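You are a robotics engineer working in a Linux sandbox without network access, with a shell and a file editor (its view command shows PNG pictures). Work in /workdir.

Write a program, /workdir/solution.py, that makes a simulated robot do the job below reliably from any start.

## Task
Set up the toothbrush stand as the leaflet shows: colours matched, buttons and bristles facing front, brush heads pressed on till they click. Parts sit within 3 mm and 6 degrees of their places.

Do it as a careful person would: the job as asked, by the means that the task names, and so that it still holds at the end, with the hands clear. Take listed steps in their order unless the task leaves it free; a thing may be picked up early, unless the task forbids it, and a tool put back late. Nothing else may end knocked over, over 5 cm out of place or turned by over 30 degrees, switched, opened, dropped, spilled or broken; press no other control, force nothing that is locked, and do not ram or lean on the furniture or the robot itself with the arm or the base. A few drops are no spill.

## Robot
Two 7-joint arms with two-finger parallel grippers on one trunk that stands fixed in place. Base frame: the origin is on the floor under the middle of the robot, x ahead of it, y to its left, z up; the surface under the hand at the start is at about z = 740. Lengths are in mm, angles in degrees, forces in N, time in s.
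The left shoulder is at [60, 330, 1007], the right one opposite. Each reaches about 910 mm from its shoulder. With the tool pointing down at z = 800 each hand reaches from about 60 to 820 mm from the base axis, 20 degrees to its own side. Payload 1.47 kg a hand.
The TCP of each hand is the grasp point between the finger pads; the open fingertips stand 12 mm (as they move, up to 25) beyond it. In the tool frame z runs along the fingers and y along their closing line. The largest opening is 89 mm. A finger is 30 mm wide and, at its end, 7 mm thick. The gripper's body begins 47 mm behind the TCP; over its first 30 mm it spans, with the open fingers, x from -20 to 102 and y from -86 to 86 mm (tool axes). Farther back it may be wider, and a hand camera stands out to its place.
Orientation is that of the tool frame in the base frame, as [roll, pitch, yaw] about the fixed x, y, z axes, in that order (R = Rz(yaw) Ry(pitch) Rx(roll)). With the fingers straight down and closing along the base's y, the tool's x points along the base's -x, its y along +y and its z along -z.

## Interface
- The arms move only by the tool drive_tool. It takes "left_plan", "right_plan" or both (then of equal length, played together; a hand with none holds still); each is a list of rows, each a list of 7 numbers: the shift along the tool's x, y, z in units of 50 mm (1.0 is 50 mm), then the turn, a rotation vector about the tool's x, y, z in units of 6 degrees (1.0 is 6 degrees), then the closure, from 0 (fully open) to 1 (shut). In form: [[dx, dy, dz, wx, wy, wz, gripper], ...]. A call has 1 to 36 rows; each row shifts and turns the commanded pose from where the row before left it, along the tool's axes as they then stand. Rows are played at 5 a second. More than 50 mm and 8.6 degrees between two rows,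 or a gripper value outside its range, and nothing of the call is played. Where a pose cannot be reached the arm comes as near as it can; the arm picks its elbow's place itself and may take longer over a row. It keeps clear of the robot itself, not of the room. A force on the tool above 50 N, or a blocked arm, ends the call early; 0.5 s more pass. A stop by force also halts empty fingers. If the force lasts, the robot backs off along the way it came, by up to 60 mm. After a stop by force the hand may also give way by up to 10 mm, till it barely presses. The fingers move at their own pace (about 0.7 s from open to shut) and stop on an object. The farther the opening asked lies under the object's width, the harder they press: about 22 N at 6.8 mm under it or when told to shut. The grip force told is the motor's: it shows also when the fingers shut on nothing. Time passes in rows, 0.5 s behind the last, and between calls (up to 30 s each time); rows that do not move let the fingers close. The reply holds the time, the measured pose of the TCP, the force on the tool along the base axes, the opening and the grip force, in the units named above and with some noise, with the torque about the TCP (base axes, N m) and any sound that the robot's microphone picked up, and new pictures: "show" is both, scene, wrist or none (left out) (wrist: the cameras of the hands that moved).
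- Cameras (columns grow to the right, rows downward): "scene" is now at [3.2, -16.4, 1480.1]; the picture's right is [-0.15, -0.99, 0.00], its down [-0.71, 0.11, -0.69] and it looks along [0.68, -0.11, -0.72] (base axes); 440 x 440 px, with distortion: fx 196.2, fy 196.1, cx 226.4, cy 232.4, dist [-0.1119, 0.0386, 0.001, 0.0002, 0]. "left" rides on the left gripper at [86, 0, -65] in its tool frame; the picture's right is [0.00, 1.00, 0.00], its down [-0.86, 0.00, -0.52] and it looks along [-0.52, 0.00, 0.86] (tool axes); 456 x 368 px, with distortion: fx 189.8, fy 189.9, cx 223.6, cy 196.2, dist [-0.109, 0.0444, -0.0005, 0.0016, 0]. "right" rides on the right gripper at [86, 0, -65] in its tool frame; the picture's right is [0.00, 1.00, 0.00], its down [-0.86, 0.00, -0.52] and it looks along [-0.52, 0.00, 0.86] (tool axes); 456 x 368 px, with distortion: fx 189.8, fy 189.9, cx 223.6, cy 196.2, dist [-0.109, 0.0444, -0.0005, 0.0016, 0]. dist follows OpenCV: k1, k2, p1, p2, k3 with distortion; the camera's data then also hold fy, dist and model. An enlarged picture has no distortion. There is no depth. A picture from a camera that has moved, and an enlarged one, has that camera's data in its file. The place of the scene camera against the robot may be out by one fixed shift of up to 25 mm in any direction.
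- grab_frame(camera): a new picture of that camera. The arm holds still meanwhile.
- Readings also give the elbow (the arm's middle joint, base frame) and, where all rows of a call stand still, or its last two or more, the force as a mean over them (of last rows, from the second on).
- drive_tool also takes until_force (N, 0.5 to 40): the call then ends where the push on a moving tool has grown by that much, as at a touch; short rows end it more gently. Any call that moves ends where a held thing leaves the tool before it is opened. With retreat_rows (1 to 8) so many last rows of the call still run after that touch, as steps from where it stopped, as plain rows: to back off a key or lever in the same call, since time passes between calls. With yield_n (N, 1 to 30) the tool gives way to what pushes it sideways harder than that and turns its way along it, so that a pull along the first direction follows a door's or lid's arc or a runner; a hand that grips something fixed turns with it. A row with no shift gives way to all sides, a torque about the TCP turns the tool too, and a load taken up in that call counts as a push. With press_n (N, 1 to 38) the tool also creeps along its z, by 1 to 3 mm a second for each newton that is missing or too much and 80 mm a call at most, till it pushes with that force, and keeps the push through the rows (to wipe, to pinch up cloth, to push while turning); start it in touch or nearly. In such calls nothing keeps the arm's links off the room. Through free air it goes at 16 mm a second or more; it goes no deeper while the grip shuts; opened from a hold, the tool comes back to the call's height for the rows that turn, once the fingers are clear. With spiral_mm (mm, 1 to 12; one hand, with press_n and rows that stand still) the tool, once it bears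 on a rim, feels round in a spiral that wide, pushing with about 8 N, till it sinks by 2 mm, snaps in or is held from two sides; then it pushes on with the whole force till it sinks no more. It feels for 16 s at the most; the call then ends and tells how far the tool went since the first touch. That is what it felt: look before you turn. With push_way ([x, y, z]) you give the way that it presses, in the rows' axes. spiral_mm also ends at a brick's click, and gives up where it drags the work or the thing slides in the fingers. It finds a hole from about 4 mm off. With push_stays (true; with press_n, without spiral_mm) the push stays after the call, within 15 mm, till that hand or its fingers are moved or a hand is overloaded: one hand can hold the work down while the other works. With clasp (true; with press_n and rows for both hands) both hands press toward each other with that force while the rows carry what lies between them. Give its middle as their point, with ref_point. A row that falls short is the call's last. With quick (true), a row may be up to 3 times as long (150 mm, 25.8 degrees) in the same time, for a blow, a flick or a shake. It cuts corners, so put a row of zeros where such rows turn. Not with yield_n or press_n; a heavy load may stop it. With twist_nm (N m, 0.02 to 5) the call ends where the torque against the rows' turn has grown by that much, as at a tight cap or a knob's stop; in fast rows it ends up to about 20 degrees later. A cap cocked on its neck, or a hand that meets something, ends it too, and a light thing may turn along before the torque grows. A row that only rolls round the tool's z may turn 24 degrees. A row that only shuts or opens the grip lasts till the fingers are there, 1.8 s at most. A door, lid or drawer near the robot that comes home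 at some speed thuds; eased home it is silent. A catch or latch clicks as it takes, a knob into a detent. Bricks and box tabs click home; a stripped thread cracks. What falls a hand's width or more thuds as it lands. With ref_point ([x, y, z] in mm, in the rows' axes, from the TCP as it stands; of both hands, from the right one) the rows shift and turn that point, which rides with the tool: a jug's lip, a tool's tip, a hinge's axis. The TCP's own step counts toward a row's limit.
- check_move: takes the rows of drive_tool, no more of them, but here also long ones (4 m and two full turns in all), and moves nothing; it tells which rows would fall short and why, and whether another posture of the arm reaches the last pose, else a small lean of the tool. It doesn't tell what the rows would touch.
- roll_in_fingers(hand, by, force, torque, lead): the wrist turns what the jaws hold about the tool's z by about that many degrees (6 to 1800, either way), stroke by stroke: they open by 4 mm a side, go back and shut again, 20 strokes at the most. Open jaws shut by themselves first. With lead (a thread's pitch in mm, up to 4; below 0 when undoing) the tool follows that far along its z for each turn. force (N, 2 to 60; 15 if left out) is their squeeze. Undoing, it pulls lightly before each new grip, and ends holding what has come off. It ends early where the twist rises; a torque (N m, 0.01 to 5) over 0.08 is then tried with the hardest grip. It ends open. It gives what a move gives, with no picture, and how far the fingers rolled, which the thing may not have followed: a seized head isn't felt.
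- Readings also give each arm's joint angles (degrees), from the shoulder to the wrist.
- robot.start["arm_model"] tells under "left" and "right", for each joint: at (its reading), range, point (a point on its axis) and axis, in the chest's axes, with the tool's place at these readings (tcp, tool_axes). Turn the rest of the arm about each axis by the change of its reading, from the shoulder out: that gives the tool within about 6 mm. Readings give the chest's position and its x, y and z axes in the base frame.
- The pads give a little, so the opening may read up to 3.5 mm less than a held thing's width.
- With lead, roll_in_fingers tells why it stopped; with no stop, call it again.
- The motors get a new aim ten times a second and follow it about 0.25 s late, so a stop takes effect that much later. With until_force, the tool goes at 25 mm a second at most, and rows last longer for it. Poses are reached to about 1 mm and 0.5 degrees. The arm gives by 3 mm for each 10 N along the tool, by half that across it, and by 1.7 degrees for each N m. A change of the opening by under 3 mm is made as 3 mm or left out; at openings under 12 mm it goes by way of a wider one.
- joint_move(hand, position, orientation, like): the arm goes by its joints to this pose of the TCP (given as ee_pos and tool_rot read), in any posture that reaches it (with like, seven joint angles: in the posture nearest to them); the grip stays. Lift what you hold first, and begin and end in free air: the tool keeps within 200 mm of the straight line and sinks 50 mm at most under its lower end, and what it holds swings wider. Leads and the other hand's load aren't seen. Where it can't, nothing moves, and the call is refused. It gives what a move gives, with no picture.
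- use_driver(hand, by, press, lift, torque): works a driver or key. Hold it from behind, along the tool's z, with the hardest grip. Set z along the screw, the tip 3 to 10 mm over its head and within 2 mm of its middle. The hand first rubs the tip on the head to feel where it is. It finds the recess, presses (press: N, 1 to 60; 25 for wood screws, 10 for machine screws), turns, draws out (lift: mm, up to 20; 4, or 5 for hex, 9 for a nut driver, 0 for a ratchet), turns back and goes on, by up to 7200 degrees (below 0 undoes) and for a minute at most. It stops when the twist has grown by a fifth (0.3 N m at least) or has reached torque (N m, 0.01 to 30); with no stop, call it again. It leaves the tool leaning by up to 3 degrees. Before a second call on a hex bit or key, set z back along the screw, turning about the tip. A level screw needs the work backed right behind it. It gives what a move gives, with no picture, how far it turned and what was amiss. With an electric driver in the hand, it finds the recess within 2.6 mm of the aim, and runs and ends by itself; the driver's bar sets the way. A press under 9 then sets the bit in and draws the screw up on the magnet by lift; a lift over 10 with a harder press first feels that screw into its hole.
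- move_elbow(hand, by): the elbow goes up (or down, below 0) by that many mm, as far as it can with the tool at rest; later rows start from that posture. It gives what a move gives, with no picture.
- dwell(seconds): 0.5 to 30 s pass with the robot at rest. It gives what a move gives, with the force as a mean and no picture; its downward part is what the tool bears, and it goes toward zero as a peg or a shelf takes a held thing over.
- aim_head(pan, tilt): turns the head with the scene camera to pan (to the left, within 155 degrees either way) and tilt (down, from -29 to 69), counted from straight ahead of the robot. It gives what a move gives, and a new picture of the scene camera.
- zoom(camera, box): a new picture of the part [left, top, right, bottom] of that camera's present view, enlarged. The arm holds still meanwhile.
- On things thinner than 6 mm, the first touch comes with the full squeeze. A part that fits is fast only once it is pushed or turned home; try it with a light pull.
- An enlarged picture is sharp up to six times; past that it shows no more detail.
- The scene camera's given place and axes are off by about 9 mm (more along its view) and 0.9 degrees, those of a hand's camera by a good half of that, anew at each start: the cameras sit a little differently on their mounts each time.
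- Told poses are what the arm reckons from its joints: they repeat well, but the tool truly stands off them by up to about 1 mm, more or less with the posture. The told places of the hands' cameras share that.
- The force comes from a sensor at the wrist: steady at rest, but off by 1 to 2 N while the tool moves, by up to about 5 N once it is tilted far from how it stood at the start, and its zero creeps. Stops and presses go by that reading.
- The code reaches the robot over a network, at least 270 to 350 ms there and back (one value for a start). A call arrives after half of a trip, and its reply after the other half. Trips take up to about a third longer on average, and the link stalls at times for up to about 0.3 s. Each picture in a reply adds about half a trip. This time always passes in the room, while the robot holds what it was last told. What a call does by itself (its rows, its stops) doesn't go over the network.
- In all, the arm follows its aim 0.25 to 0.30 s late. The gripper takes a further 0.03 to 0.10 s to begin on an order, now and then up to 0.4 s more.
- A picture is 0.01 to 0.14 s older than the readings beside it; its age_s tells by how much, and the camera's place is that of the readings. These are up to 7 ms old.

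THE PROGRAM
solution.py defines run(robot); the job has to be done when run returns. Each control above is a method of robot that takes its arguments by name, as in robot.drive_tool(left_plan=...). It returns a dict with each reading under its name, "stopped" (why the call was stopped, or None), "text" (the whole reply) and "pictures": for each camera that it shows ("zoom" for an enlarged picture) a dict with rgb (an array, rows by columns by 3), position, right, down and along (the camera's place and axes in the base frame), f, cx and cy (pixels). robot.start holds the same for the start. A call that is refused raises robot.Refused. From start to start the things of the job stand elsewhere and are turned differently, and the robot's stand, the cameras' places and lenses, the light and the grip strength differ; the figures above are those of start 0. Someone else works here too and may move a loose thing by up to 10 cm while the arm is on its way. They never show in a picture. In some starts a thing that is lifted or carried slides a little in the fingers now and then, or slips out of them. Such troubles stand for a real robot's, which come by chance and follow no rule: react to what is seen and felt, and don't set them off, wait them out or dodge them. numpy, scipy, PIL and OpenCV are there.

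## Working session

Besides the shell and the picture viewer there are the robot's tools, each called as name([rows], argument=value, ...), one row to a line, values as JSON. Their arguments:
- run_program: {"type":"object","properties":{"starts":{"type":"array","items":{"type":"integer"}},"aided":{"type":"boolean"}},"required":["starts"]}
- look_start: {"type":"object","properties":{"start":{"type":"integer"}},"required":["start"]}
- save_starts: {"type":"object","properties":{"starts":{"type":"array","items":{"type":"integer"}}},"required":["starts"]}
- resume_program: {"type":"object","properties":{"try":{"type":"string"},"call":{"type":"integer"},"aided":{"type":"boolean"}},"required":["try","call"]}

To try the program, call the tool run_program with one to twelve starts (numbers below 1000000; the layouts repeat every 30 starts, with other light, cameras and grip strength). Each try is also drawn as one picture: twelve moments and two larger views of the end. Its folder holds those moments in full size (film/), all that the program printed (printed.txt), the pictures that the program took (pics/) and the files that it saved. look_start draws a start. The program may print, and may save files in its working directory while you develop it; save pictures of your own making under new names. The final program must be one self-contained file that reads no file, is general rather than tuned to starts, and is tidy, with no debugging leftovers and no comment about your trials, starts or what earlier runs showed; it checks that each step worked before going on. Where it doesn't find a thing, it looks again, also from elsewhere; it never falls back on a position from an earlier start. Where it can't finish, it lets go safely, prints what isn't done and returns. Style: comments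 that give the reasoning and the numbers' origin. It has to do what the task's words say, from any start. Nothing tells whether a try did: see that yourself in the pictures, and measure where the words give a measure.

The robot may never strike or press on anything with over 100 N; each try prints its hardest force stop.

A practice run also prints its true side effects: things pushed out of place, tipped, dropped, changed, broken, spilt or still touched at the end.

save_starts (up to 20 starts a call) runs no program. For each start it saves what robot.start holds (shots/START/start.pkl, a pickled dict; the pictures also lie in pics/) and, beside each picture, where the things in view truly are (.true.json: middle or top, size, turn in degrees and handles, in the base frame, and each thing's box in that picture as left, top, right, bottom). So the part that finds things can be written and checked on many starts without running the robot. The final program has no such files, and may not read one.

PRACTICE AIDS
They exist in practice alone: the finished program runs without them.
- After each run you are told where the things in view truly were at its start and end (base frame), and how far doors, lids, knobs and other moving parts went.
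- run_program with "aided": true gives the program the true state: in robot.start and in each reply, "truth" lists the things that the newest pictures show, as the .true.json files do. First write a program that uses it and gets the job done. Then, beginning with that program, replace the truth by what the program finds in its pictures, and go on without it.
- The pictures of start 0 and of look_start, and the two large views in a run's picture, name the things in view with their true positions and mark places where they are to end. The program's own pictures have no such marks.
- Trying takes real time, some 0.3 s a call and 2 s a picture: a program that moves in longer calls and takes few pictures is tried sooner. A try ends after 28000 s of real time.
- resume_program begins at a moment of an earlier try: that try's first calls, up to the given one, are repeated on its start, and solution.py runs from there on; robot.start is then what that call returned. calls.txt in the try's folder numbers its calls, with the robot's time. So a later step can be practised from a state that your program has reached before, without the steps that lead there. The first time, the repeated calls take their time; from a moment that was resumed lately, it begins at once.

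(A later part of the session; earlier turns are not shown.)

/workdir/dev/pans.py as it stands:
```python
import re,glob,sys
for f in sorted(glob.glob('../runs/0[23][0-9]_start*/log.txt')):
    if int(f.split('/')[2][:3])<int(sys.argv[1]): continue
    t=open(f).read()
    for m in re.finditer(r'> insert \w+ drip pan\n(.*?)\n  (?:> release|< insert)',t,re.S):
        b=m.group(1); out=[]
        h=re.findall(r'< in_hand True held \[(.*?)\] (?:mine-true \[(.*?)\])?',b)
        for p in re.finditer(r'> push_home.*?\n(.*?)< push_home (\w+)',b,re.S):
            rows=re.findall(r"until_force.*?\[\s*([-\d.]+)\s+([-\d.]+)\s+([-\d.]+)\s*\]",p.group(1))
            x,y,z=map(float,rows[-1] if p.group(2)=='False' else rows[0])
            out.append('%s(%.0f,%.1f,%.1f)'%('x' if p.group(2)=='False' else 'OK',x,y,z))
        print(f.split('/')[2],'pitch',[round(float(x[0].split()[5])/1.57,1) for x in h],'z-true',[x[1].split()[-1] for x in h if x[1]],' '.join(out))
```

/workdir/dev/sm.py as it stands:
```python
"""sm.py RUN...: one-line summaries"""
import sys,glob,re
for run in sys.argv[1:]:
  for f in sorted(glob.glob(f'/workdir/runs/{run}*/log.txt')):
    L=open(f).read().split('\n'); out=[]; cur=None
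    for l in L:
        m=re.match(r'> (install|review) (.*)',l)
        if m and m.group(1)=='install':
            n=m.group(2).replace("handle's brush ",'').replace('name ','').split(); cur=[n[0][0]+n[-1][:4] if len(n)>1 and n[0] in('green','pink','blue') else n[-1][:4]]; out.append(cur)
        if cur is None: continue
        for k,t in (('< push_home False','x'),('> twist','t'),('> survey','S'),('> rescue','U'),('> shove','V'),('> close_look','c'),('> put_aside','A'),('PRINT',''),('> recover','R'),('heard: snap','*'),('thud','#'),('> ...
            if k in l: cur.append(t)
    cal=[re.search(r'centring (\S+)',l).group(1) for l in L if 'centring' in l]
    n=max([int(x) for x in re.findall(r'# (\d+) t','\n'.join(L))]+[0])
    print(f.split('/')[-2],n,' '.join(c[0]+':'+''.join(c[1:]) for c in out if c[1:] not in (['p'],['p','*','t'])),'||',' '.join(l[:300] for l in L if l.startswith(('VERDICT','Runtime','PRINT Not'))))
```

run_program(starts=[110,111,120,121,122,123,124,125,126,127,128,129], aided=true)

```text
start 110: the program ran to its end; ended at 929 s after 518 calls; force stops 0; side effects: none; picture: runs/033_start110/film.png
truly, at the start (base frame, mm): toothbrush handle middle [515.0, 305.0, 821.0], turned -115.0 degrees; name ring middle [315.0, 225.0, 754.0], turned -90.0 degrees; bristle hood middle [448.0, 339.0, 756.0], turned 131.0 degrees; toothbrush handle middle [515.0, 225.0, 821.0], turned -75.0 degrees; name ring middle [315.0, 385.0, 754.0], turned -90.0 degrees; bristle hood middle [377.0, 225.0, 756.0], turned -90.0 degrees; toothbrush handle middle [515.0, 385.0, 821.0], turned -60.0 degrees; name ring middle [315.0, 305.0, 754.0], turned -90.0 degrees; bristle hood middle [377.0, 385.0, 756.0], turned -90.0 degrees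; drip pan middle [324.0, -262.0, 751.0], turned -93.0 degrees; mint paste tube middle [479.0, -189.0, 806.0], turned -93.0 degrees; sand timer middle [395.0, -253.0, 787.0], turned 151.0 degrees; rinsing beaker middle [471.0, -339.0, 782.0], turned -93.0 degrees; click-on brush head middle [443.0, 385.0, 780.0], turned -90.0 degrees; click-on brush head middle [443.0, 305.0, 780.0], turned -90.0 degrees; click-on brush head middle [443.0, 225.0, 780.0], turned -90.0 degrees
truly, at the end (base frame, mm): toothbrush handle middle [426.0, 88.0, 840.0], turned -90.0 degrees; name ring middle [425.0, 88.0, 896.0], turned -104.0 degrees; bristle hood middle [422.0, 88.0, 961.0], turned 90.0 degrees; toothbrush handle middle [426.0, 15.0, 840.0], turned -90.0 degrees; name ring middle [426.0, 15.0, 896.0], turned -150.0 degrees; bristle hood middle [422.0, 15.0, 961.0], turned -88.0 degrees; toothbrush handle middle [427.0, -57.0, 840.0], turned -89.0 degrees; name ring middle [427.0, -57.0, 896.0], turned -135.0 degrees; bristle hood middle [423.0, -56.0, 961.0], turned -89.0 degrees; drip pan middle [416.0, 15.0, 753.0], turned -90.0 degrees; mint paste tube middle [490.0, 102.0, 826.0], turned -90.0 degrees; sand timer middle [490.0, 41.0, 806.0], turned -180.0 degrees; rinsing beaker middle [490.0, -38.0, 819.0], turned -63.0 degrees; click-on brush head middle [423.0, 88.0, 934.0], turned -91.0 degrees; click-on brush head middle [424.0, 15.0, 934.0], turned -91.0 degrees; click-on brush head middle [425.0, -57.0, 934.0], turned -91.0 degrees
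The toothbrush stand is set up.

start 111: the program ran to its end; ended at 880 s after 488 calls; force stops 0; side effects: none; picture: runs/033_start111/film.png
truly, at the start (base frame, mm): toothbrush handle middle [565.0, 305.0, 821.0], turned -115.0 degrees; name ring middle [365.0, 225.0, 754.0], turned -90.0 degrees; bristle hood middle [460.0, 245.0, 756.0], turned -18.0 degrees; toothbrush handle middle [565.0, 225.0, 821.0], turned -75.0 degrees; name ring middle [365.0, 385.0, 754.0], turned -90.0 degrees; bristle hood middle [427.0, 225.0, 756.0], turned -90.0 degrees; toothbrush handle middle [565.0, 385.0, 821.0], turned -60.0 degrees; name ring middle [365.0, 305.0, 754.0], turned -90.0 degrees; bristle hood middle [427.0, 385.0, 756.0], turned -90.0 degrees; drip pan middle [373.0, -270.0, 751.0], turned -97.0 degrees; mint paste tube middle [471.0, -191.0, 806.0], turned -83.0 degrees; sand timer middle [454.0, -314.0, 787.0], turned 71.0 degrees; rinsing beaker middle [523.0, -289.0, 782.0], turned -18.0 degrees; click-on brush head middle [493.0, 385.0, 780.0], turned -90.0 degrees; click-on brush head middle [493.0, 305.0, 780.0], turned -90.0 degrees; click-on brush head middle [493.0, 225.0, 780.0], turned -90.0 degrees
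truly, at the end (base frame, mm): toothbrush handle middle [476.0, 87.0, 840.0], turned -90.0 degrees; name ring middle [476.0, 86.0, 896.0], turned -105.0 degrees; bristle hood middle [472.0, 86.0, 960.0], turned -89.0 degrees; toothbrush handle middle [476.0, 15.0, 840.0], turned -90.0 degrees; name ring middle [476.0, 16.0, 895.0], turned -135.0 degrees; bristle hood middle [472.0, 15.0, 961.0], turned -89.0 degrees; toothbrush handle middle [476.0, -57.0, 840.0], turned -90.0 degrees; name ring middle [476.0, -57.0, 896.0], turned -120.0 degrees; bristle hood middle [472.0, -57.0, 961.0], turned -89.0 degrees; drip pan middle [466.0, 15.0, 753.0], turned -90.0 degrees; mint paste tube middle [540.0, 101.0, 826.0], turned -90.0 degrees; sand timer middle [540.0, 41.0, 806.0], turned 101.0 degrees; rinsing beaker middle [540.0, -38.0, 819.0], turned 12.0 degrees; click-on brush head middle [474.0, 87.0, 934.0], turned -89.0 degrees; click-on brush head middle [474.0, -57.0, 934.0], turned -89.0 degrees; click-on brush head middle [474.0, 15.0, 934.0], turned -89.0 degrees
The toothbrush stand is set up.

start 120: the program ran to its end; ended at 903 s after 497 calls; force stops 0; side effects: none; picture: runs/033_start120/film.png
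truly, at the start (base frame, mm): toothbrush handle middle [674.0, 262.0, 821.0], turned -114.0 degrees; name ring middle [475.0, 178.0, 754.0], turned -89.0 degrees; bristle hood middle [509.0, 267.0, 756.0], turned 112.0 degrees; toothbrush handle middle [675.0, 182.0, 821.0], turned -74.0 degrees; name ring middle [473.0, 338.0, 754.0], turned -89.0 degrees; bristle hood middle [565.0, 157.0, 756.0], turned 101.0 degrees; toothbrush handle middle [673.0, 342.0, 821.0], turned -59.0 degrees; name ring middle [474.0, 258.0, 754.0], turned -89.0 degrees; bristle hood middle [535.0, 339.0, 756.0], turned -89.0 degrees; drip pan middle [484.0, -325.0, 751.0], turned -90.0 degrees; mint paste tube middle [637.0, -288.0, 806.0], turned -144.0 degrees; sand timer middle [575.0, -256.0, 787.0], turned -84.0 degrees; rinsing beaker middle [635.0, -395.0, 782.0], turned -90.0 degrees; click-on brush head middle [601.0, 341.0, 780.0], turned -89.0 degrees; click-on brush head middle [602.0, 261.0, 780.0], turned -89.0 degrees; click-on brush head middle [603.0, 181.0, 780.0], turned -89.0 degrees
truly, at the end (base frame, mm): toothbrush handle middle [576.0, 37.0, 840.0], turned -92.0 degrees; name ring middle [576.0, 37.0, 896.0], turned -91.0 degrees; bristle hood middle [572.0, 37.0, 961.0], turned 89.0 degrees; toothbrush handle middle [576.0, -34.0, 840.0], turned -89.0 degrees; name ring middle [576.0, -34.0, 896.0], turned -119.0 degrees; bristle hood middle [573.0, -35.0, 961.0], turned 91.0 degrees; toothbrush handle middle [576.0, -107.0, 840.0], turned -89.0 degrees; name ring middle [576.0, -107.0, 895.0], turned -120.0 degrees; bristle hood middle [573.0, -107.0, 961.0], turned -89.0 degrees; drip pan middle [566.0, -34.0, 753.0], turned -90.0 degrees; mint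 paste tube middle [640.0, 51.0, 826.0], turned -90.0 degrees; sand timer middle [641.0, -8.0, 806.0], turned -69.0 degrees; rinsing beaker middle [640.0, -89.0, 819.0], turned -60.0 degrees; click-on brush head middle [574.0, 37.0, 934.0], turned -91.0 degrees; click-on brush head middle [574.0, -34.0, 934.0], turned -90.0 degrees; click-on brush head middle [574.0, -107.0, 934.0], turned -90.0 degrees
The toothbrush stand is set up.

start 121: the program ran to its end; ended at 972 s after 529 calls; force stops 0; side effects: none; picture: runs/033_start121/film.png
truly, at the start (base frame, mm): toothbrush handle middle [565.0, 262.0, 821.0], turned -110.0 degrees; name ring middle [372.0, 166.0, 754.0], turned -85.0 degrees; bristle hood middle [438.0, 278.0, 756.0], turned -146.0 degrees; toothbrush handle middle [572.0, 183.0, 821.0], turned -70.0 degrees; name ring middle [359.0, 326.0, 754.0], turned -85.0 degrees; bristle hood middle [460.0, 172.0, 756.0], turned 51.0 degrees; toothbrush handle middle [559.0, 342.0, 821.0], turned -55.0 degrees; name ring middle [366.0, 246.0, 754.0], turned -85.0 degrees; bristle hood middle [421.0, 331.0, 756.0], turned -85.0 degrees; drip pan middle [357.0, -338.0, 751.0], turned -83.0 degrees; mint paste tube middle [464.0, -236.0, 806.0], turned 63.0 degrees; sand timer middle [465.0, -329.0, 787.0], turned -169.0 degrees; rinsing beaker middle [515.0, -391.0, 782.0], turned -83.0 degrees; click-on brush head middle [487.0, 336.0, 780.0], turned -85.0 degrees; click-on brush head middle [493.0, 256.0, 780.0], turned -85.0 degrees; click-on brush head middle [500.0, 177.0, 780.0], turned -85.0 degrees
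truly, at the end (base frame, mm): toothbrush handle middle [476.0, 37.0, 840.0], turned -91.0 degrees; name ring middle [476.0, 37.0, 895.0], turned -101.0 degrees; bristle hood middle [472.0, 37.0, 961.0], turned -89.0 degrees; toothbrush handle middle [476.0, -35.0, 840.0], turned -91.0 degrees; name ring middle [476.0, -35.0, 895.0], turned -135.0 degrees; bristle hood middle [473.0, -35.0, 961.0], turned 89.0 degrees; toothbrush handle middle [477.0, -107.0, 840.0], turned -91.0 degrees; name ring middle [477.0, -108.0, 895.0], turned -117.0 degrees; bristle hood middle [473.0, -107.0, 961.0], turned -91.0 degrees; drip pan middle [468.0, -35.0, 753.0], turned -90.0 degrees; mint paste tube middle [540.0, 51.0, 826.0], turned -89.0 degrees; sand timer middle [541.0, -9.0, 806.0], turned -139.0 degrees; rinsing beaker middle [540.0, -88.0, 819.0], turned -53.0 degrees; click-on brush head middle [474.0, 37.0, 934.0], turned -91.0 degrees; click-on brush head middle [474.0, -107.0, 934.0], turned -90.0 degrees; click-on brush head middle [474.0, -35.0, 934.0], turned -91.0 degrees
The toothbrush stand is set up.

start 122: the program ran to its end; ended at 930 s after 505 calls; force stops 0; side effects: none; picture: runs/033_start122/film.png
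truly, at the start (base frame, mm): toothbrush handle middle [576.0, 258.0, 821.0], turned -116.0 degrees; name ring middle [375.0, 181.0, 754.0], turned -91.0 degrees; bristle hood middle [471.0, 224.0, 756.0], turned 76.0 degrees; toothbrush handle middle [575.0, 178.0, 821.0], turned -76.0 degrees; name ring middle [377.0, 341.0, 754.0], turned -91.0 degrees; bristle hood middle [465.0, 167.0, 756.0], turned -13.0 degrees; toothbrush handle middle [577.0, 338.0, 821.0], turned -61.0 degrees; name ring middle [376.0, 261.0, 754.0], turned -91.0 degrees; bristle hood middle [439.0, 340.0, 756.0], turned -91.0 degrees; drip pan middle [373.0, -317.0, 751.0], turned -93.0 degrees; mint paste tube middle [477.0, -242.0, 806.0], turned -131.0 degrees; sand timer middle [449.0, -355.0, 787.0], turned 63.0 degrees; rinsing beaker middle [520.0, -395.0, 782.0], turned -93.0 degrees; click-on brush head middle [505.0, 339.0, 780.0], turned -91.0 degrees; click-on brush head middle [504.0, 259.0, 780.0], turned -91.0 degrees; click-on brush head middle [503.0, 179.0, 780.0], turned -91.0 degrees
truly, at the end (base frame, mm): toothbrush handle middle [476.0, 36.0, 840.0], turned -90.0 degrees; name ring middle [476.0, 36.0, 895.0], turned -104.0 degrees; bristle hood middle [473.0, 36.0, 961.0], turned 91.0 degrees; toothbrush handle middle [478.0, -36.0, 840.0], turned -89.0 degrees; name ring middle [478.0, -36.0, 895.0], turned -132.0 degrees; bristle hood middle [473.0, -36.0, 960.0], turned -88.0 degrees; toothbrush handle middle [478.0, -108.0, 840.0], turned -89.0 degrees; name ring middle [478.0, -108.0, 896.0], turned -119.0 degrees; bristle hood middle [474.0, -108.0, 961.0], turned -89.0 degrees; drip pan middle [467.0, -35.0, 753.0], turned -90.0 degrees; mint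 paste tube middle [540.0, 52.0, 826.0], turned -89.0 degrees; sand timer middle [541.0, -9.0, 806.0], turned 94.0 degrees; rinsing beaker middle [542.0, -89.0, 819.0], turned -62.0 degrees; click-on brush head middle [474.0, 36.0, 934.0], turned -90.0 degrees; click-on brush head middle [475.0, -36.0, 934.0], turned -89.0 degrees; click-on brush head middle [476.0, -108.0, 934.0], turned -90.0 degrees
The toothbrush stand is set up.

start 123: the program ran to its end; ended at 930 s after 502 calls; force stops 0; side effects: none; picture: runs/033_start123/film.png
truly, at the start (base frame, mm): toothbrush handle middle [515.0, 405.0, 821.0], turned -115.0 degrees; name ring middle [315.0, 325.0, 754.0], turned -90.0 degrees; bristle hood middle [400.0, 433.0, 756.0], turned 51.0 degrees; toothbrush handle middle [515.0, 325.0, 821.0], turned -75.0 degrees; name ring middle [315.0, 485.0, 754.0], turned -90.0 degrees; bristle hood middle [377.0, 325.0, 756.0], turned -90.0 degrees; toothbrush handle middle [515.0, 485.0, 821.0], turned -60.0 degrees; name ring middle [315.0, 405.0, 754.0], turned -90.0 degrees; bristle hood middle [377.0, 485.0, 756.0], turned -90.0 degrees; drip pan middle [334.0, -175.0, 751.0], turned -90.0 degrees; mint paste tube middle [485.0, -95.0, 806.0], turned -90.0 degrees; sand timer middle [409.0, -195.0, 787.0], turned -112.0 degrees; rinsing beaker middle [485.0, -245.0, 782.0], turned -90.0 degrees; click-on brush head middle [443.0, 485.0, 780.0], turned -90.0 degrees; click-on brush head middle [443.0, 405.0, 780.0], turned -90.0 degrees; click-on brush head middle [443.0, 325.0, 780.0], turned -90.0 degrees
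truly, at the end (base frame, mm): toothbrush handle middle [426.0, 187.0, 840.0], turned -91.0 degrees; name ring middle [426.0, 187.0, 896.0], turned -105.0 degrees; bristle hood middle [422.0, 187.0, 961.0], turned 90.0 degrees; toothbrush handle middle [426.0, 116.0, 840.0], turned -90.0 degrees; name ring middle [426.0, 115.0, 896.0], turned -150.0 degrees; bristle hood middle [422.0, 116.0, 961.0], turned -90.0 degrees; toothbrush handle middle [426.0, 43.0, 840.0], turned -89.0 degrees; name ring middle [426.0, 43.0, 896.0], turned -149.0 degrees; bristle hood middle [422.0, 43.0, 961.0], turned -88.0 degrees; drip pan middle [416.0, 115.0, 753.0], turned -90.0 degrees; mint paste tube middle [490.0, 201.0, 826.0], turned -90.0 degrees; sand timer middle [491.0, 142.0, 806.0], turned -83.0 degrees; rinsing beaker middle [490.0, 61.0, 819.0], turned -60.0 degrees; click-on brush head middle [424.0, 187.0, 934.0], turned -90.0 degrees; click-on brush head middle [424.0, 116.0, 934.0], turned -90.0 degrees; click-on brush head middle [424.0, 43.0, 934.0], turned -90.0 degrees
The toothbrush stand is set up.

start 124: the program ran to its end; ended at 867 s after 493 calls; force stops 0; side effects: none; picture: runs/033_start124/film.png
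truly, at the start (base frame, mm): toothbrush handle middle [515.0, 255.0, 821.0], turned -115.0 degrees; name ring middle [315.0, 175.0, 754.0], turned -90.0 degrees; bristle hood middle [476.0, 282.0, 756.0], turned -2.0 degrees; toothbrush handle middle [515.0, 175.0, 821.0], turned -75.0 degrees; name ring middle [315.0, 335.0, 754.0], turned -90.0 degrees; bristle hood middle [396.0, 144.0, 756.0], turned -55.0 degrees; toothbrush handle middle [515.0, 335.0, 821.0], turned -60.0 degrees; name ring middle [315.0, 255.0, 754.0], turned -90.0 degrees; bristle hood middle [377.0, 335.0, 756.0], turned -90.0 degrees; drip pan middle [334.0, -325.0, 751.0], turned -90.0 degrees; mint paste tube middle [485.0, -245.0, 806.0], turned -90.0 degrees; sand timer middle [425.0, -297.0, 787.0], turned 152.0 degrees; rinsing beaker middle [485.0, -395.0, 782.0], turned -90.0 degrees; click-on brush head middle [443.0, 335.0, 780.0], turned -90.0 degrees; click-on brush head middle [443.0, 255.0, 780.0], turned -90.0 degrees; click-on brush head middle [443.0, 175.0, 780.0], turned -90.0 degrees
truly, at the end (base frame, mm): toothbrush handle middle [426.0, 37.0, 840.0], turned -90.0 degrees; name ring middle [427.0, 37.0, 895.0], turned -102.0 degrees; bristle hood middle [423.0, 36.0, 961.0], turned -90.0 degrees; toothbrush handle middle [426.0, -35.0, 840.0], turned -90.0 degrees; name ring middle [426.0, -35.0, 896.0], turned -135.0 degrees; bristle hood middle [422.0, -35.0, 961.0], turned -90.0 degrees; toothbrush handle middle [426.0, -107.0, 840.0], turned -89.0 degrees; name ring middle [426.0, -107.0, 896.0], turned -118.0 degrees; bristle hood middle [422.0, -107.0, 961.0], turned -89.0 degrees; drip pan middle [416.0, -35.0, 753.0], turned -90.0 degrees; mint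 paste tube middle [490.0, 52.0, 826.0], turned -90.0 degrees; sand timer middle [490.0, -9.0, 806.0], turned -177.0 degrees; rinsing beaker middle [490.0, -89.0, 819.0], turned -45.0 degrees; click-on brush head middle [424.0, 37.0, 934.0], turned -90.0 degrees; click-on brush head middle [424.0, -107.0, 934.0], turned -90.0 degrees; click-on brush head middle [424.0, -35.0, 934.0], turned -90.0 degrees
The toothbrush stand is set up.

start 125: the program ran to its end; ended at 939 s after 543 calls; force stops 0; side effects: none; picture: runs/033_start125/film.png
truly, at the start (base frame, mm): toothbrush handle middle [615.0, 355.0, 821.0], turned -115.0 degrees; name ring middle [415.0, 275.0, 754.0], turned -90.0 degrees; bristle hood middle [478.0, 395.0, 756.0], turned 113.0 degrees; toothbrush handle middle [615.0, 275.0, 821.0], turned -75.0 degrees; name ring middle [415.0, 435.0, 754.0], turned -90.0 degrees; bristle hood middle [477.0, 275.0, 756.0], turned -90.0 degrees; toothbrush handle middle [615.0, 435.0, 821.0], turned -60.0 degrees; name ring middle [415.0, 355.0, 754.0], turned -90.0 degrees; bristle hood middle [477.0, 435.0, 756.0], turned -90.0 degrees; drip pan middle [423.0, -235.0, 751.0], turned -83.0 degrees; mint paste tube middle [564.0, -137.0, 806.0], turned -83.0 degrees; sand timer middle [503.0, -211.0, 787.0], turned 98.0 degrees; rinsing beaker middle [558.0, -270.0, 782.0], turned 96.0 degrees; click-on brush head middle [543.0, 435.0, 780.0], turned -90.0 degrees; click-on brush head middle [543.0, 355.0, 780.0], turned -90.0 degrees; click-on brush head middle [543.0, 275.0, 780.0], turned -90.0 degrees
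truly, at the end (base frame, mm): toothbrush handle middle [526.0, 137.0, 840.0], turned -90.0 degrees; name ring middle [526.0, 137.0, 896.0], turned -104.0 degrees; bristle hood middle [522.0, 137.0, 961.0], turned 91.0 degrees; toothbrush handle middle [526.0, 65.0, 840.0], turned -89.0 degrees; name ring middle [526.0, 65.0, 896.0], turned -133.0 degrees; bristle hood middle [522.0, 64.0, 961.0], turned -87.0 degrees; toothbrush handle middle [526.0, -7.0, 840.0], turned -89.0 degrees; name ring middle [526.0, -7.0, 896.0], turned -134.0 degrees; bristle hood middle [523.0, -7.0, 961.0], turned -89.0 degrees; drip pan middle [516.0, 65.0, 753.0], turned -90.0 degrees; mint paste tube middle [590.0, 151.0, 826.0], turned -90.0 degrees; sand timer middle [591.0, 91.0, 806.0], turned 128.0 degrees; rinsing beaker middle [590.0, 11.0, 819.0], turned 126.0 degrees; click-on brush head middle [524.0, 65.0, 934.0], turned -90.0 degrees; click-on brush head middle [524.0, 137.0, 934.0], turned -91.0 degrees; click-on brush head middle [524.0, -7.0, 934.0], turned -91.0 degrees
The toothbrush stand is set up.

start 126: the program ran to its end; ended at 928 s after 533 calls; force stops 0; side effects: none; picture: runs/033_start126/film.png
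truly, at the start (base frame, mm): toothbrush handle middle [615.0, 355.0, 821.0], turned -115.0 degrees; name ring middle [415.0, 275.0, 754.0], turned -90.0 degrees; bristle hood middle [540.0, 399.0, 756.0], turned 104.0 degrees; toothbrush handle middle [615.0, 275.0, 821.0], turned -75.0 degrees; name ring middle [415.0, 435.0, 754.0], turned -90.0 degrees; bristle hood middle [491.0, 274.0, 756.0], turned -131.0 degrees; toothbrush handle middle [615.0, 435.0, 821.0], turned -60.0 degrees; name ring middle [415.0, 355.0, 754.0], turned -90.0 degrees; bristle hood middle [477.0, 435.0, 756.0], turned -90.0 degrees; drip pan middle [430.0, -214.0, 751.0], turned -96.0 degrees; mint paste tube middle [589.0, -152.0, 806.0], turned -96.0 degrees; sand timer middle [524.0, -166.0, 787.0], turned 97.0 degrees; rinsing beaker middle [523.0, -283.0, 782.0], turned 17.0 degrees; click-on brush head middle [543.0, 435.0, 780.0], turned -90.0 degrees; click-on brush head middle [543.0, 355.0, 780.0], turned -90.0 degrees; click-on brush head middle [543.0, 275.0, 780.0], turned -90.0 degrees
truly, at the end (base frame, mm): toothbrush handle middle [526.0, 137.0, 840.0], turned -89.0 degrees; name ring middle [526.0, 137.0, 895.0], turned -106.0 degrees; bristle hood middle [522.0, 138.0, 961.0], turned 89.0 degrees; toothbrush handle middle [526.0, 65.0, 840.0], turned -90.0 degrees; name ring middle [525.0, 65.0, 896.0], turned -134.0 degrees; bristle hood middle [522.0, 65.0, 961.0], turned -90.0 degrees; toothbrush handle middle [526.0, -7.0, 840.0], turned -93.0 degrees; name ring middle [526.0, -7.0, 896.0], turned -138.0 degrees; bristle hood middle [523.0, -7.0, 961.0], turned -93.0 degrees; drip pan middle [516.0, 65.0, 753.0], turned -90.0 degrees; mint paste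 tube middle [590.0, 151.0, 826.0], turned -90.0 degrees; sand timer middle [591.0, 91.0, 806.0], turned 112.0 degrees; rinsing beaker middle [590.0, 11.0, 819.0], turned 47.0 degrees; click-on brush head middle [524.0, 137.0, 934.0], turned -91.0 degrees; click-on brush head middle [524.0, -7.0, 934.0], turned -91.0 degrees; click-on brush head middle [524.0, 65.0, 934.0], turned -91.0 degrees
The toothbrush stand is set up.

start 127: the program ran to its end; ended at 1008 s after 535 calls; force stops 0; side effects: none; picture: runs/033_start127/film.png
truly, at the start (base frame, mm): toothbrush handle middle [565.0, 405.0, 821.0], turned -115.0 degrees; name ring middle [365.0, 325.0, 754.0], turned -90.0 degrees; bristle hood middle [502.0, 363.0, 756.0], turned -78.0 degrees; toothbrush handle middle [565.0, 325.0, 821.0], turned -75.0 degrees; name ring middle [365.0, 485.0, 754.0], turned -90.0 degrees; bristle hood middle [524.0, 293.0, 756.0], turned 57.0 degrees; toothbrush handle middle [565.0, 485.0, 821.0], turned -60.0 degrees; name ring middle [365.0, 405.0, 754.0], turned -90.0 degrees; bristle hood middle [427.0, 485.0, 756.0], turned -90.0 degrees; drip pan middle [382.0, -178.0, 751.0], turned -89.0 degrees; mint paste tube middle [532.0, -96.0, 806.0], turned -89.0 degrees; sand timer middle [533.0, -171.0, 787.0], turned -89.0 degrees; rinsing beaker middle [534.0, -246.0, 782.0], turned -89.0 degrees; click-on brush head middle [493.0, 485.0, 780.0], turned -90.0 degrees; click-on brush head middle [493.0, 405.0, 780.0], turned -90.0 degrees; click-on brush head middle [493.0, 325.0, 780.0], turned -90.0 degrees
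truly, at the end (base frame, mm): toothbrush handle middle [476.0, 187.0, 840.0], turned -90.0 degrees; name ring middle [476.0, 187.0, 896.0], turned -104.0 degrees; bristle hood middle [472.0, 187.0, 961.0], turned -89.0 degrees; toothbrush handle middle [476.0, 115.0, 840.0], turned -90.0 degrees; name ring middle [475.0, 114.0, 896.0], turned -150.0 degrees; bristle hood middle [472.0, 115.0, 961.0], turned 92.0 degrees; toothbrush handle middle [476.0, 44.0, 840.0], turned -90.0 degrees; name ring middle [476.0, 44.0, 896.0], turned -135.0 degrees; bristle hood middle [472.0, 44.0, 961.0], turned -90.0 degrees; drip pan middle [466.0, 116.0, 753.0], turned -90.0 degrees; mint paste tube middle [540.0, 202.0, 826.0], turned -90.0 degrees; sand timer middle [540.0, 142.0, 806.0], turned -59.0 degrees; rinsing beaker middle [540.0, 62.0, 819.0], turned -59.0 degrees; click-on brush head middle [474.0, 115.0, 934.0], turned -90.0 degrees; click-on brush head middle [473.0, 44.0, 934.0], turned -90.0 degrees; click-on brush head middle [474.0, 187.0, 934.0], turned -90.0 degrees
The toothbrush stand is set up.

start 128: the program ran to its end; ended at 979 s after 522 calls; force stops 0; side effects: none; picture: runs/033_start128/film.png
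truly, at the start (base frame, mm): toothbrush handle middle [565.0, 305.0, 821.0], turned -115.0 degrees; name ring middle [365.0, 225.0, 754.0], turned -90.0 degrees; bristle hood middle [500.0, 265.0, 756.0], turned -14.0 degrees; toothbrush handle middle [565.0, 225.0, 821.0], turned -75.0 degrees; name ring middle [365.0, 385.0, 754.0], turned -90.0 degrees; bristle hood middle [427.0, 225.0, 756.0], turned -90.0 degrees; toothbrush handle middle [565.0, 385.0, 821.0], turned -60.0 degrees; name ring middle [365.0, 305.0, 754.0], turned -90.0 degrees; bristle hood middle [427.0, 385.0, 756.0], turned -90.0 degrees; drip pan middle [360.0, -272.0, 751.0], turned -93.0 degrees; mint paste tube middle [538.0, -227.0, 806.0], turned 152.0 degrees; sand timer middle [469.0, -235.0, 787.0], turned 109.0 degrees; rinsing beaker middle [449.0, -319.0, 782.0], turned -13.0 degrees; click-on brush head middle [493.0, 385.0, 780.0], turned -90.0 degrees; click-on brush head middle [493.0, 305.0, 780.0], turned -90.0 degrees; click-on brush head middle [493.0, 225.0, 780.0], turned -90.0 degrees
truly, at the end (base frame, mm): toothbrush handle middle [476.0, 87.0, 840.0], turned -91.0 degrees; name ring middle [476.0, 87.0, 895.0], turned -105.0 degrees; bristle hood middle [472.0, 87.0, 961.0], turned -90.0 degrees; toothbrush handle middle [476.0, 15.0, 840.0], turned -90.0 degrees; name ring middle [476.0, 15.0, 895.0], turned -135.0 degrees; bristle hood middle [472.0, 16.0, 961.0], turned -91.0 degrees; toothbrush handle middle [476.0, -57.0, 840.0], turned -90.0 degrees; name ring middle [476.0, -57.0, 895.0], turned -135.0 degrees; bristle hood middle [472.0, -57.0, 961.0], turned -89.0 degrees; drip pan middle [466.0, 16.0, 753.0], turned -90.0 degrees; mint paste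 tube middle [540.0, 101.0, 826.0], turned -90.0 degrees; sand timer middle [541.0, 42.0, 806.0], turned 139.0 degrees; rinsing beaker middle [540.0, -39.0, 819.0], turned 17.0 degrees; click-on brush head middle [474.0, 87.0, 934.0], turned -90.0 degrees; click-on brush head middle [474.0, 15.0, 934.0], turned -91.0 degrees; click-on brush head middle [474.0, -57.0, 934.0], turned -91.0 degrees
The toothbrush stand is set up.

start 129: the program ran to its end; ended at 2729 s after 971 calls; force stops 0; side effects: none; picture: runs/033_start129/film.png
truly, at the start (base frame, mm): toothbrush handle middle [565.0, 305.0, 821.0], turned -115.0 degrees; name ring middle [365.0, 225.0, 754.0], turned -90.0 degrees; bristle hood middle [437.0, 270.0, 756.0], turned 66.0 degrees; toothbrush handle middle [565.0, 225.0, 821.0], turned -75.0 degrees; name ring middle [365.0, 385.0, 754.0], turned -90.0 degrees; bristle hood middle [447.0, 204.0, 756.0], turned -171.0 degrees; toothbrush handle middle [565.0, 385.0, 821.0], turned -60.0 degrees; name ring middle [365.0, 305.0, 754.0], turned -90.0 degrees; bristle hood middle [427.0, 385.0, 756.0], turned -90.0 degrees; drip pan middle [384.0, -275.0, 751.0], turned -90.0 degrees; mint paste tube middle [504.0, -201.0, 806.0], turned -16.0 degrees; sand timer middle [535.0, -270.0, 787.0], turned -90.0 degrees; rinsing beaker middle [478.0, -275.0, 782.0], turned 80.0 degrees; click-on brush head middle [493.0, 385.0, 780.0], turned -90.0 degrees; click-on brush head middle [493.0, 305.0, 780.0], turned -90.0 degrees; click-on brush head middle [493.0, 225.0, 780.0], turned -90.0 degrees
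truly, at the end (base frame, mm): toothbrush handle middle [476.0, 88.0, 840.0], turned -90.0 degrees; name ring middle [476.0, 88.0, 896.0], turned -104.0 degrees; bristle hood middle [472.0, 88.0, 961.0], turned 91.0 degrees; toothbrush handle middle [476.0, 15.0, 840.0], turned -91.0 degrees; name ring middle [476.0, 15.0, 896.0], turned -136.0 degrees; bristle hood middle [473.0, 15.0, 961.0], turned 90.0 degrees; toothbrush handle middle [476.0, -57.0, 840.0], turned -90.0 degrees; name ring middle [437.0, 46.0, 749.0], turned -58.0 degrees; bristle hood middle [426.0, 385.0, 756.0], turned -90.0 degrees; drip pan middle [466.0, 15.0, 753.0], turned -90.0 degrees; mint paste tube middle [540.0, 101.0, 826.0], turned -90.0 degrees; sand timer middle [540.0, 41.0, 806.0], turned -60.0 degrees; rinsing beaker middle [540.0, -39.0, 819.0], turned 110.0 degrees; click-on brush head middle [474.0, 88.0, 934.0], turned -90.0 degrees; click-on brush head middle [474.0, 15.0, 934.0], turned -90.0 degrees; click-on brush head middle [492.0, 225.0, 780.0], turned -90.0 degrees
Not done: green name ring, green handle's brush head, green hood
```

```bash
cd /workdir/dev; python3 sm.py 033 2>&1 | cut -c1-330; python3 pans.py 33 | cut -c1-150; cd ..; awk '/install green name/{f=1} f' runs/033_start129/log.txt | cut -c1-200 | grep "< \|PRINT\|stopped\|thud" | grep -v "confirm\|at_home\|all_in\|< survey\|< find\|None pose.* f0.00" | head -50
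```

```text
033_start110 517 pan:px bring:px phood:px bhood:pR || VERDICT OK
033_start111 487 bhood:pR || VERDICT OK
033_start120 496 gring:Sp bhood:pR || VERDICT OK
033_start121 528 pring:px ghood:RScp bhood:pR || VERDICT OK
033_start122 504 pan:px phood:px bhood:pR || VERDICT OK
033_start123 501 gring:Sp bhood:pR || VERDICT OK
033_start124 492 bhood:pR || VERDICT OK
033_start125 542 phand:ppt bhand:ppt ghood:pxx bhood:pR || VERDICT OK
033_start126 532 bhand:ppt ghood:RScp bhood:pR || VERDICT OK
033_start127 534 pan:RScp bhand:ppt bhood:pR || VERDICT OK
033_start128 521 tube:pRScp bhood:pR || VERDICT OK
033_start129 970 phand:pRAp gring:p#RScURcURcURcURcURcURcURcURcURcURcUR gring:cURcURcURcURcURcURcURcURcURcURcURcUR gring:cURcURcURcURcURcURcURcURcURcURcURcURR || PRINT Not done: green name ring, green handle's brush head, green hood VERDICT green name ring [-0. 72.  0.] yaw 0 tilt 0; green handle's brush head [-0. 72. -0.] yaw -
033_start110 pitch [-0.1, -0.2] z-true ['-0.01', '-0.07'] x(314,14.1,773.4) OK(344,14.6,774.4)
033_start111 pitch [-0.2] z-true ['0.34'] OK(396,14.9,774.8)
033_start120 pitch [0.1] z-true ['0.53'] OK(496,-33.6,774.6)
033_start121 pitch [-0.9] z-true ['-0.'] OK(398,-34.9,775.4)
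033_start122 pitch [0.0, 0.2] z-true ['-0.11', '-0.11'] x(372,-34.5,775.8) OK(370,-35.6,774.9)
033_start123 pitch [-0.3] z-true ['-0.12'] OK(346,114.3,777.3)
033_start124 pitch [-0.0] z-true ['0.52'] OK(348,-35.0,775.3)
033_start125 pitch [0.0] z-true ['-0.32'] OK(446,65.0,775.8)
033_start126 pitch [-0.0] z-true ['-0.17'] OK(447,64.2,774.7)
033_start127 pitch [-0.2] z-true ['-0.14'] OK(397,115.3,775.5)
033_start128 pitch [-1.1] z-true ['0.15'] OK(397,16.1,776.7)
033_start129 pitch [0.3] z-true ['-0.02'] OK(397,15.5,774.8)
  < plan (left,[  0.  -0.  25. 180.  -0.  -0.],[475.59 -57.46 893.     0.24   0.1  -43.24])  
    < ground None pose [364.85 306.19 751.02   0.     0.    -0.  ] yaw -0.0 f0.86 mine-true [-0.15  1.19 -0.48] dyaw -0.0 tilt 0 
  < approach True  
  < pick None held [  -0.16   -0.     25.09 -179.9     0.16   -0.  ] 
  # 272 t 511.1 drive l 30  [456.4   6.8 967.4] F [ 0.3  0.7 -0.5] w 0.0 stopped in row 24 (left hand): the held thing left the tool heard: thud
  PRINT green name ring: the held thing left the tool
      < seek None pose [433.79  44.02 750.95 -20.54  90.74  25.77] yaw 29.3 f0.76 mine-true [-1.04 -0.76  1.86] dyaw -2.7 tilt 90 cpu 1.8
    < seek None pose [ 438.36   48.03  748.75  107.52   32.64 -108.3 ] yaw -146.1 f0.92 mine-true [-0.71  0.64 -0.23] dyaw -178.1 tilt 90 cpu 1.5
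    < seek None pose [ 438.36   48.03  748.75  107.52   32.64 -108.3 ] yaw -146.1 f0.92 mine-true [-0.71  0.64 -0.23] dyaw -178.1 tilt 90 cpu 3.2
  < close_look None  cpu 5.2
    < plan None  cpu 15.2
  < rescue RAISED Setback('it lies where the fingers have no room')
  PRINT green name ring: it lies where the fingers have no room
    < seek None pose [433.75  45.35 749.22 -25.85  89.49  24.96] yaw 32.3 f0.95 mine-true [-1.14  0.69  0.12] dyaw 0.3 tilt 90 cpu 1.4
    < plan None  cpu 14.4
  < rescue RAISED Setback('it lies where the fingers have no room')
  PRINT green name ring: it lies where the fingers have no room
    < seek None pose [433.99  45.23 749.4  -25.77  89.13  25.03] yaw 32.3 f0.97 mine-true [-0.9   0.56  0.32] dyaw 0.3 tilt 90 cpu 1.4
    < plan None  cpu 14.5
  < rescue RAISED Setback('it lies where the fingers have no room')
  PRINT green name ring: it lies where the fingers have no room
    < seek None pose [434.04  45.23 749.36 -25.98  88.79  25.37] yaw 32.7 f0.96 mine-true [-0.86  0.58  0.3 ] dyaw 0.7 tilt 90 cpu 1.4
    < plan None  cpu 14.6
  < rescue RAISED Setback('it lies where the fingers have no room')
  PRINT green name ring: it lies where the fingers have no room
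    < seek None pose [433.95  45.13 749.57 -25.92  88.86  25.28] yaw 32.6 f0.94 mine-true [-0.94  0.48  0.5 ] dyaw 0.6 tilt 90 cpu 1.4
    < seek None pose [433.95  45.13 749.57 -25.92  88.86  25.28] yaw 32.6 f0.94 mine-true [-0.94  0.48  0.5 ] dyaw 0.6 tilt 90 cpu 2.7
  < close_look None  cpu 4.7
    < plan None  cpu 14.0
  < rescue RAISED Setback('it lies where the fingers have no room')
  PRINT green name ring: it lies where the fingers have no room
    < seek None pose [434.01  45.1  749.49 -25.73  89.06  25.02] yaw 32.3 f0.96 mine-true [-0.87  0.43  0.41] dyaw 0.3 tilt 90 cpu 1.4
    < plan None  cpu 13.6
  < rescue RAISED Setback('it lies where the fingers have no room')
  PRINT green name ring: it lies where the fingers have no room
    < seek None pose [434.04  45.21 749.45 -26.82  88.54  25.61] yaw 33.4 f0.96 mine-true [-0.87  0.58  0.39] dyaw 1.4 tilt 90 cpu 1.4
    < plan None  cpu 14.1
  < rescue RAISED Setback('it lies where the fingers have no room')
  PRINT green name ring: it lies where the fingers have no room
    < seek None pose [433.98  45.26 749.64 -25.87  88.98  25.18] yaw 32.5 f0.97 mine-true [-0.91  0.6   0.57] dyaw 0.5 tilt 90 cpu 1.3
    < plan None  cpu 14.2
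  < rescue RAISED Setback('it lies where the fingers have no room')
  PRINT green name ring: it lies where the fingers have no room
    < seek None pose [433.85  45.35 749.42 -25.66  88.87  25.04] yaw 32.2 f0.98 mine-true [-1.03  0.69  0.36] dyaw 0.2 tilt 90 cpu 1.5
    < plan None  cpu 14.8
  < rescue RAISED Setback('it lies where the fingers have no room')
  PRINT green name ring: it lies where the fingers have no room
    < seek None pose [433.96  45.58 749.34 -25.74  88.94  25.08] yaw 32.3 f0.96 mine-true [-0.92  0.92  0.27] dyaw 0.3 tilt 90 cpu 1.5
    < plan None  cpu 14.2
  < rescue RAISED Setback('it lies where the fingers have no room')
```

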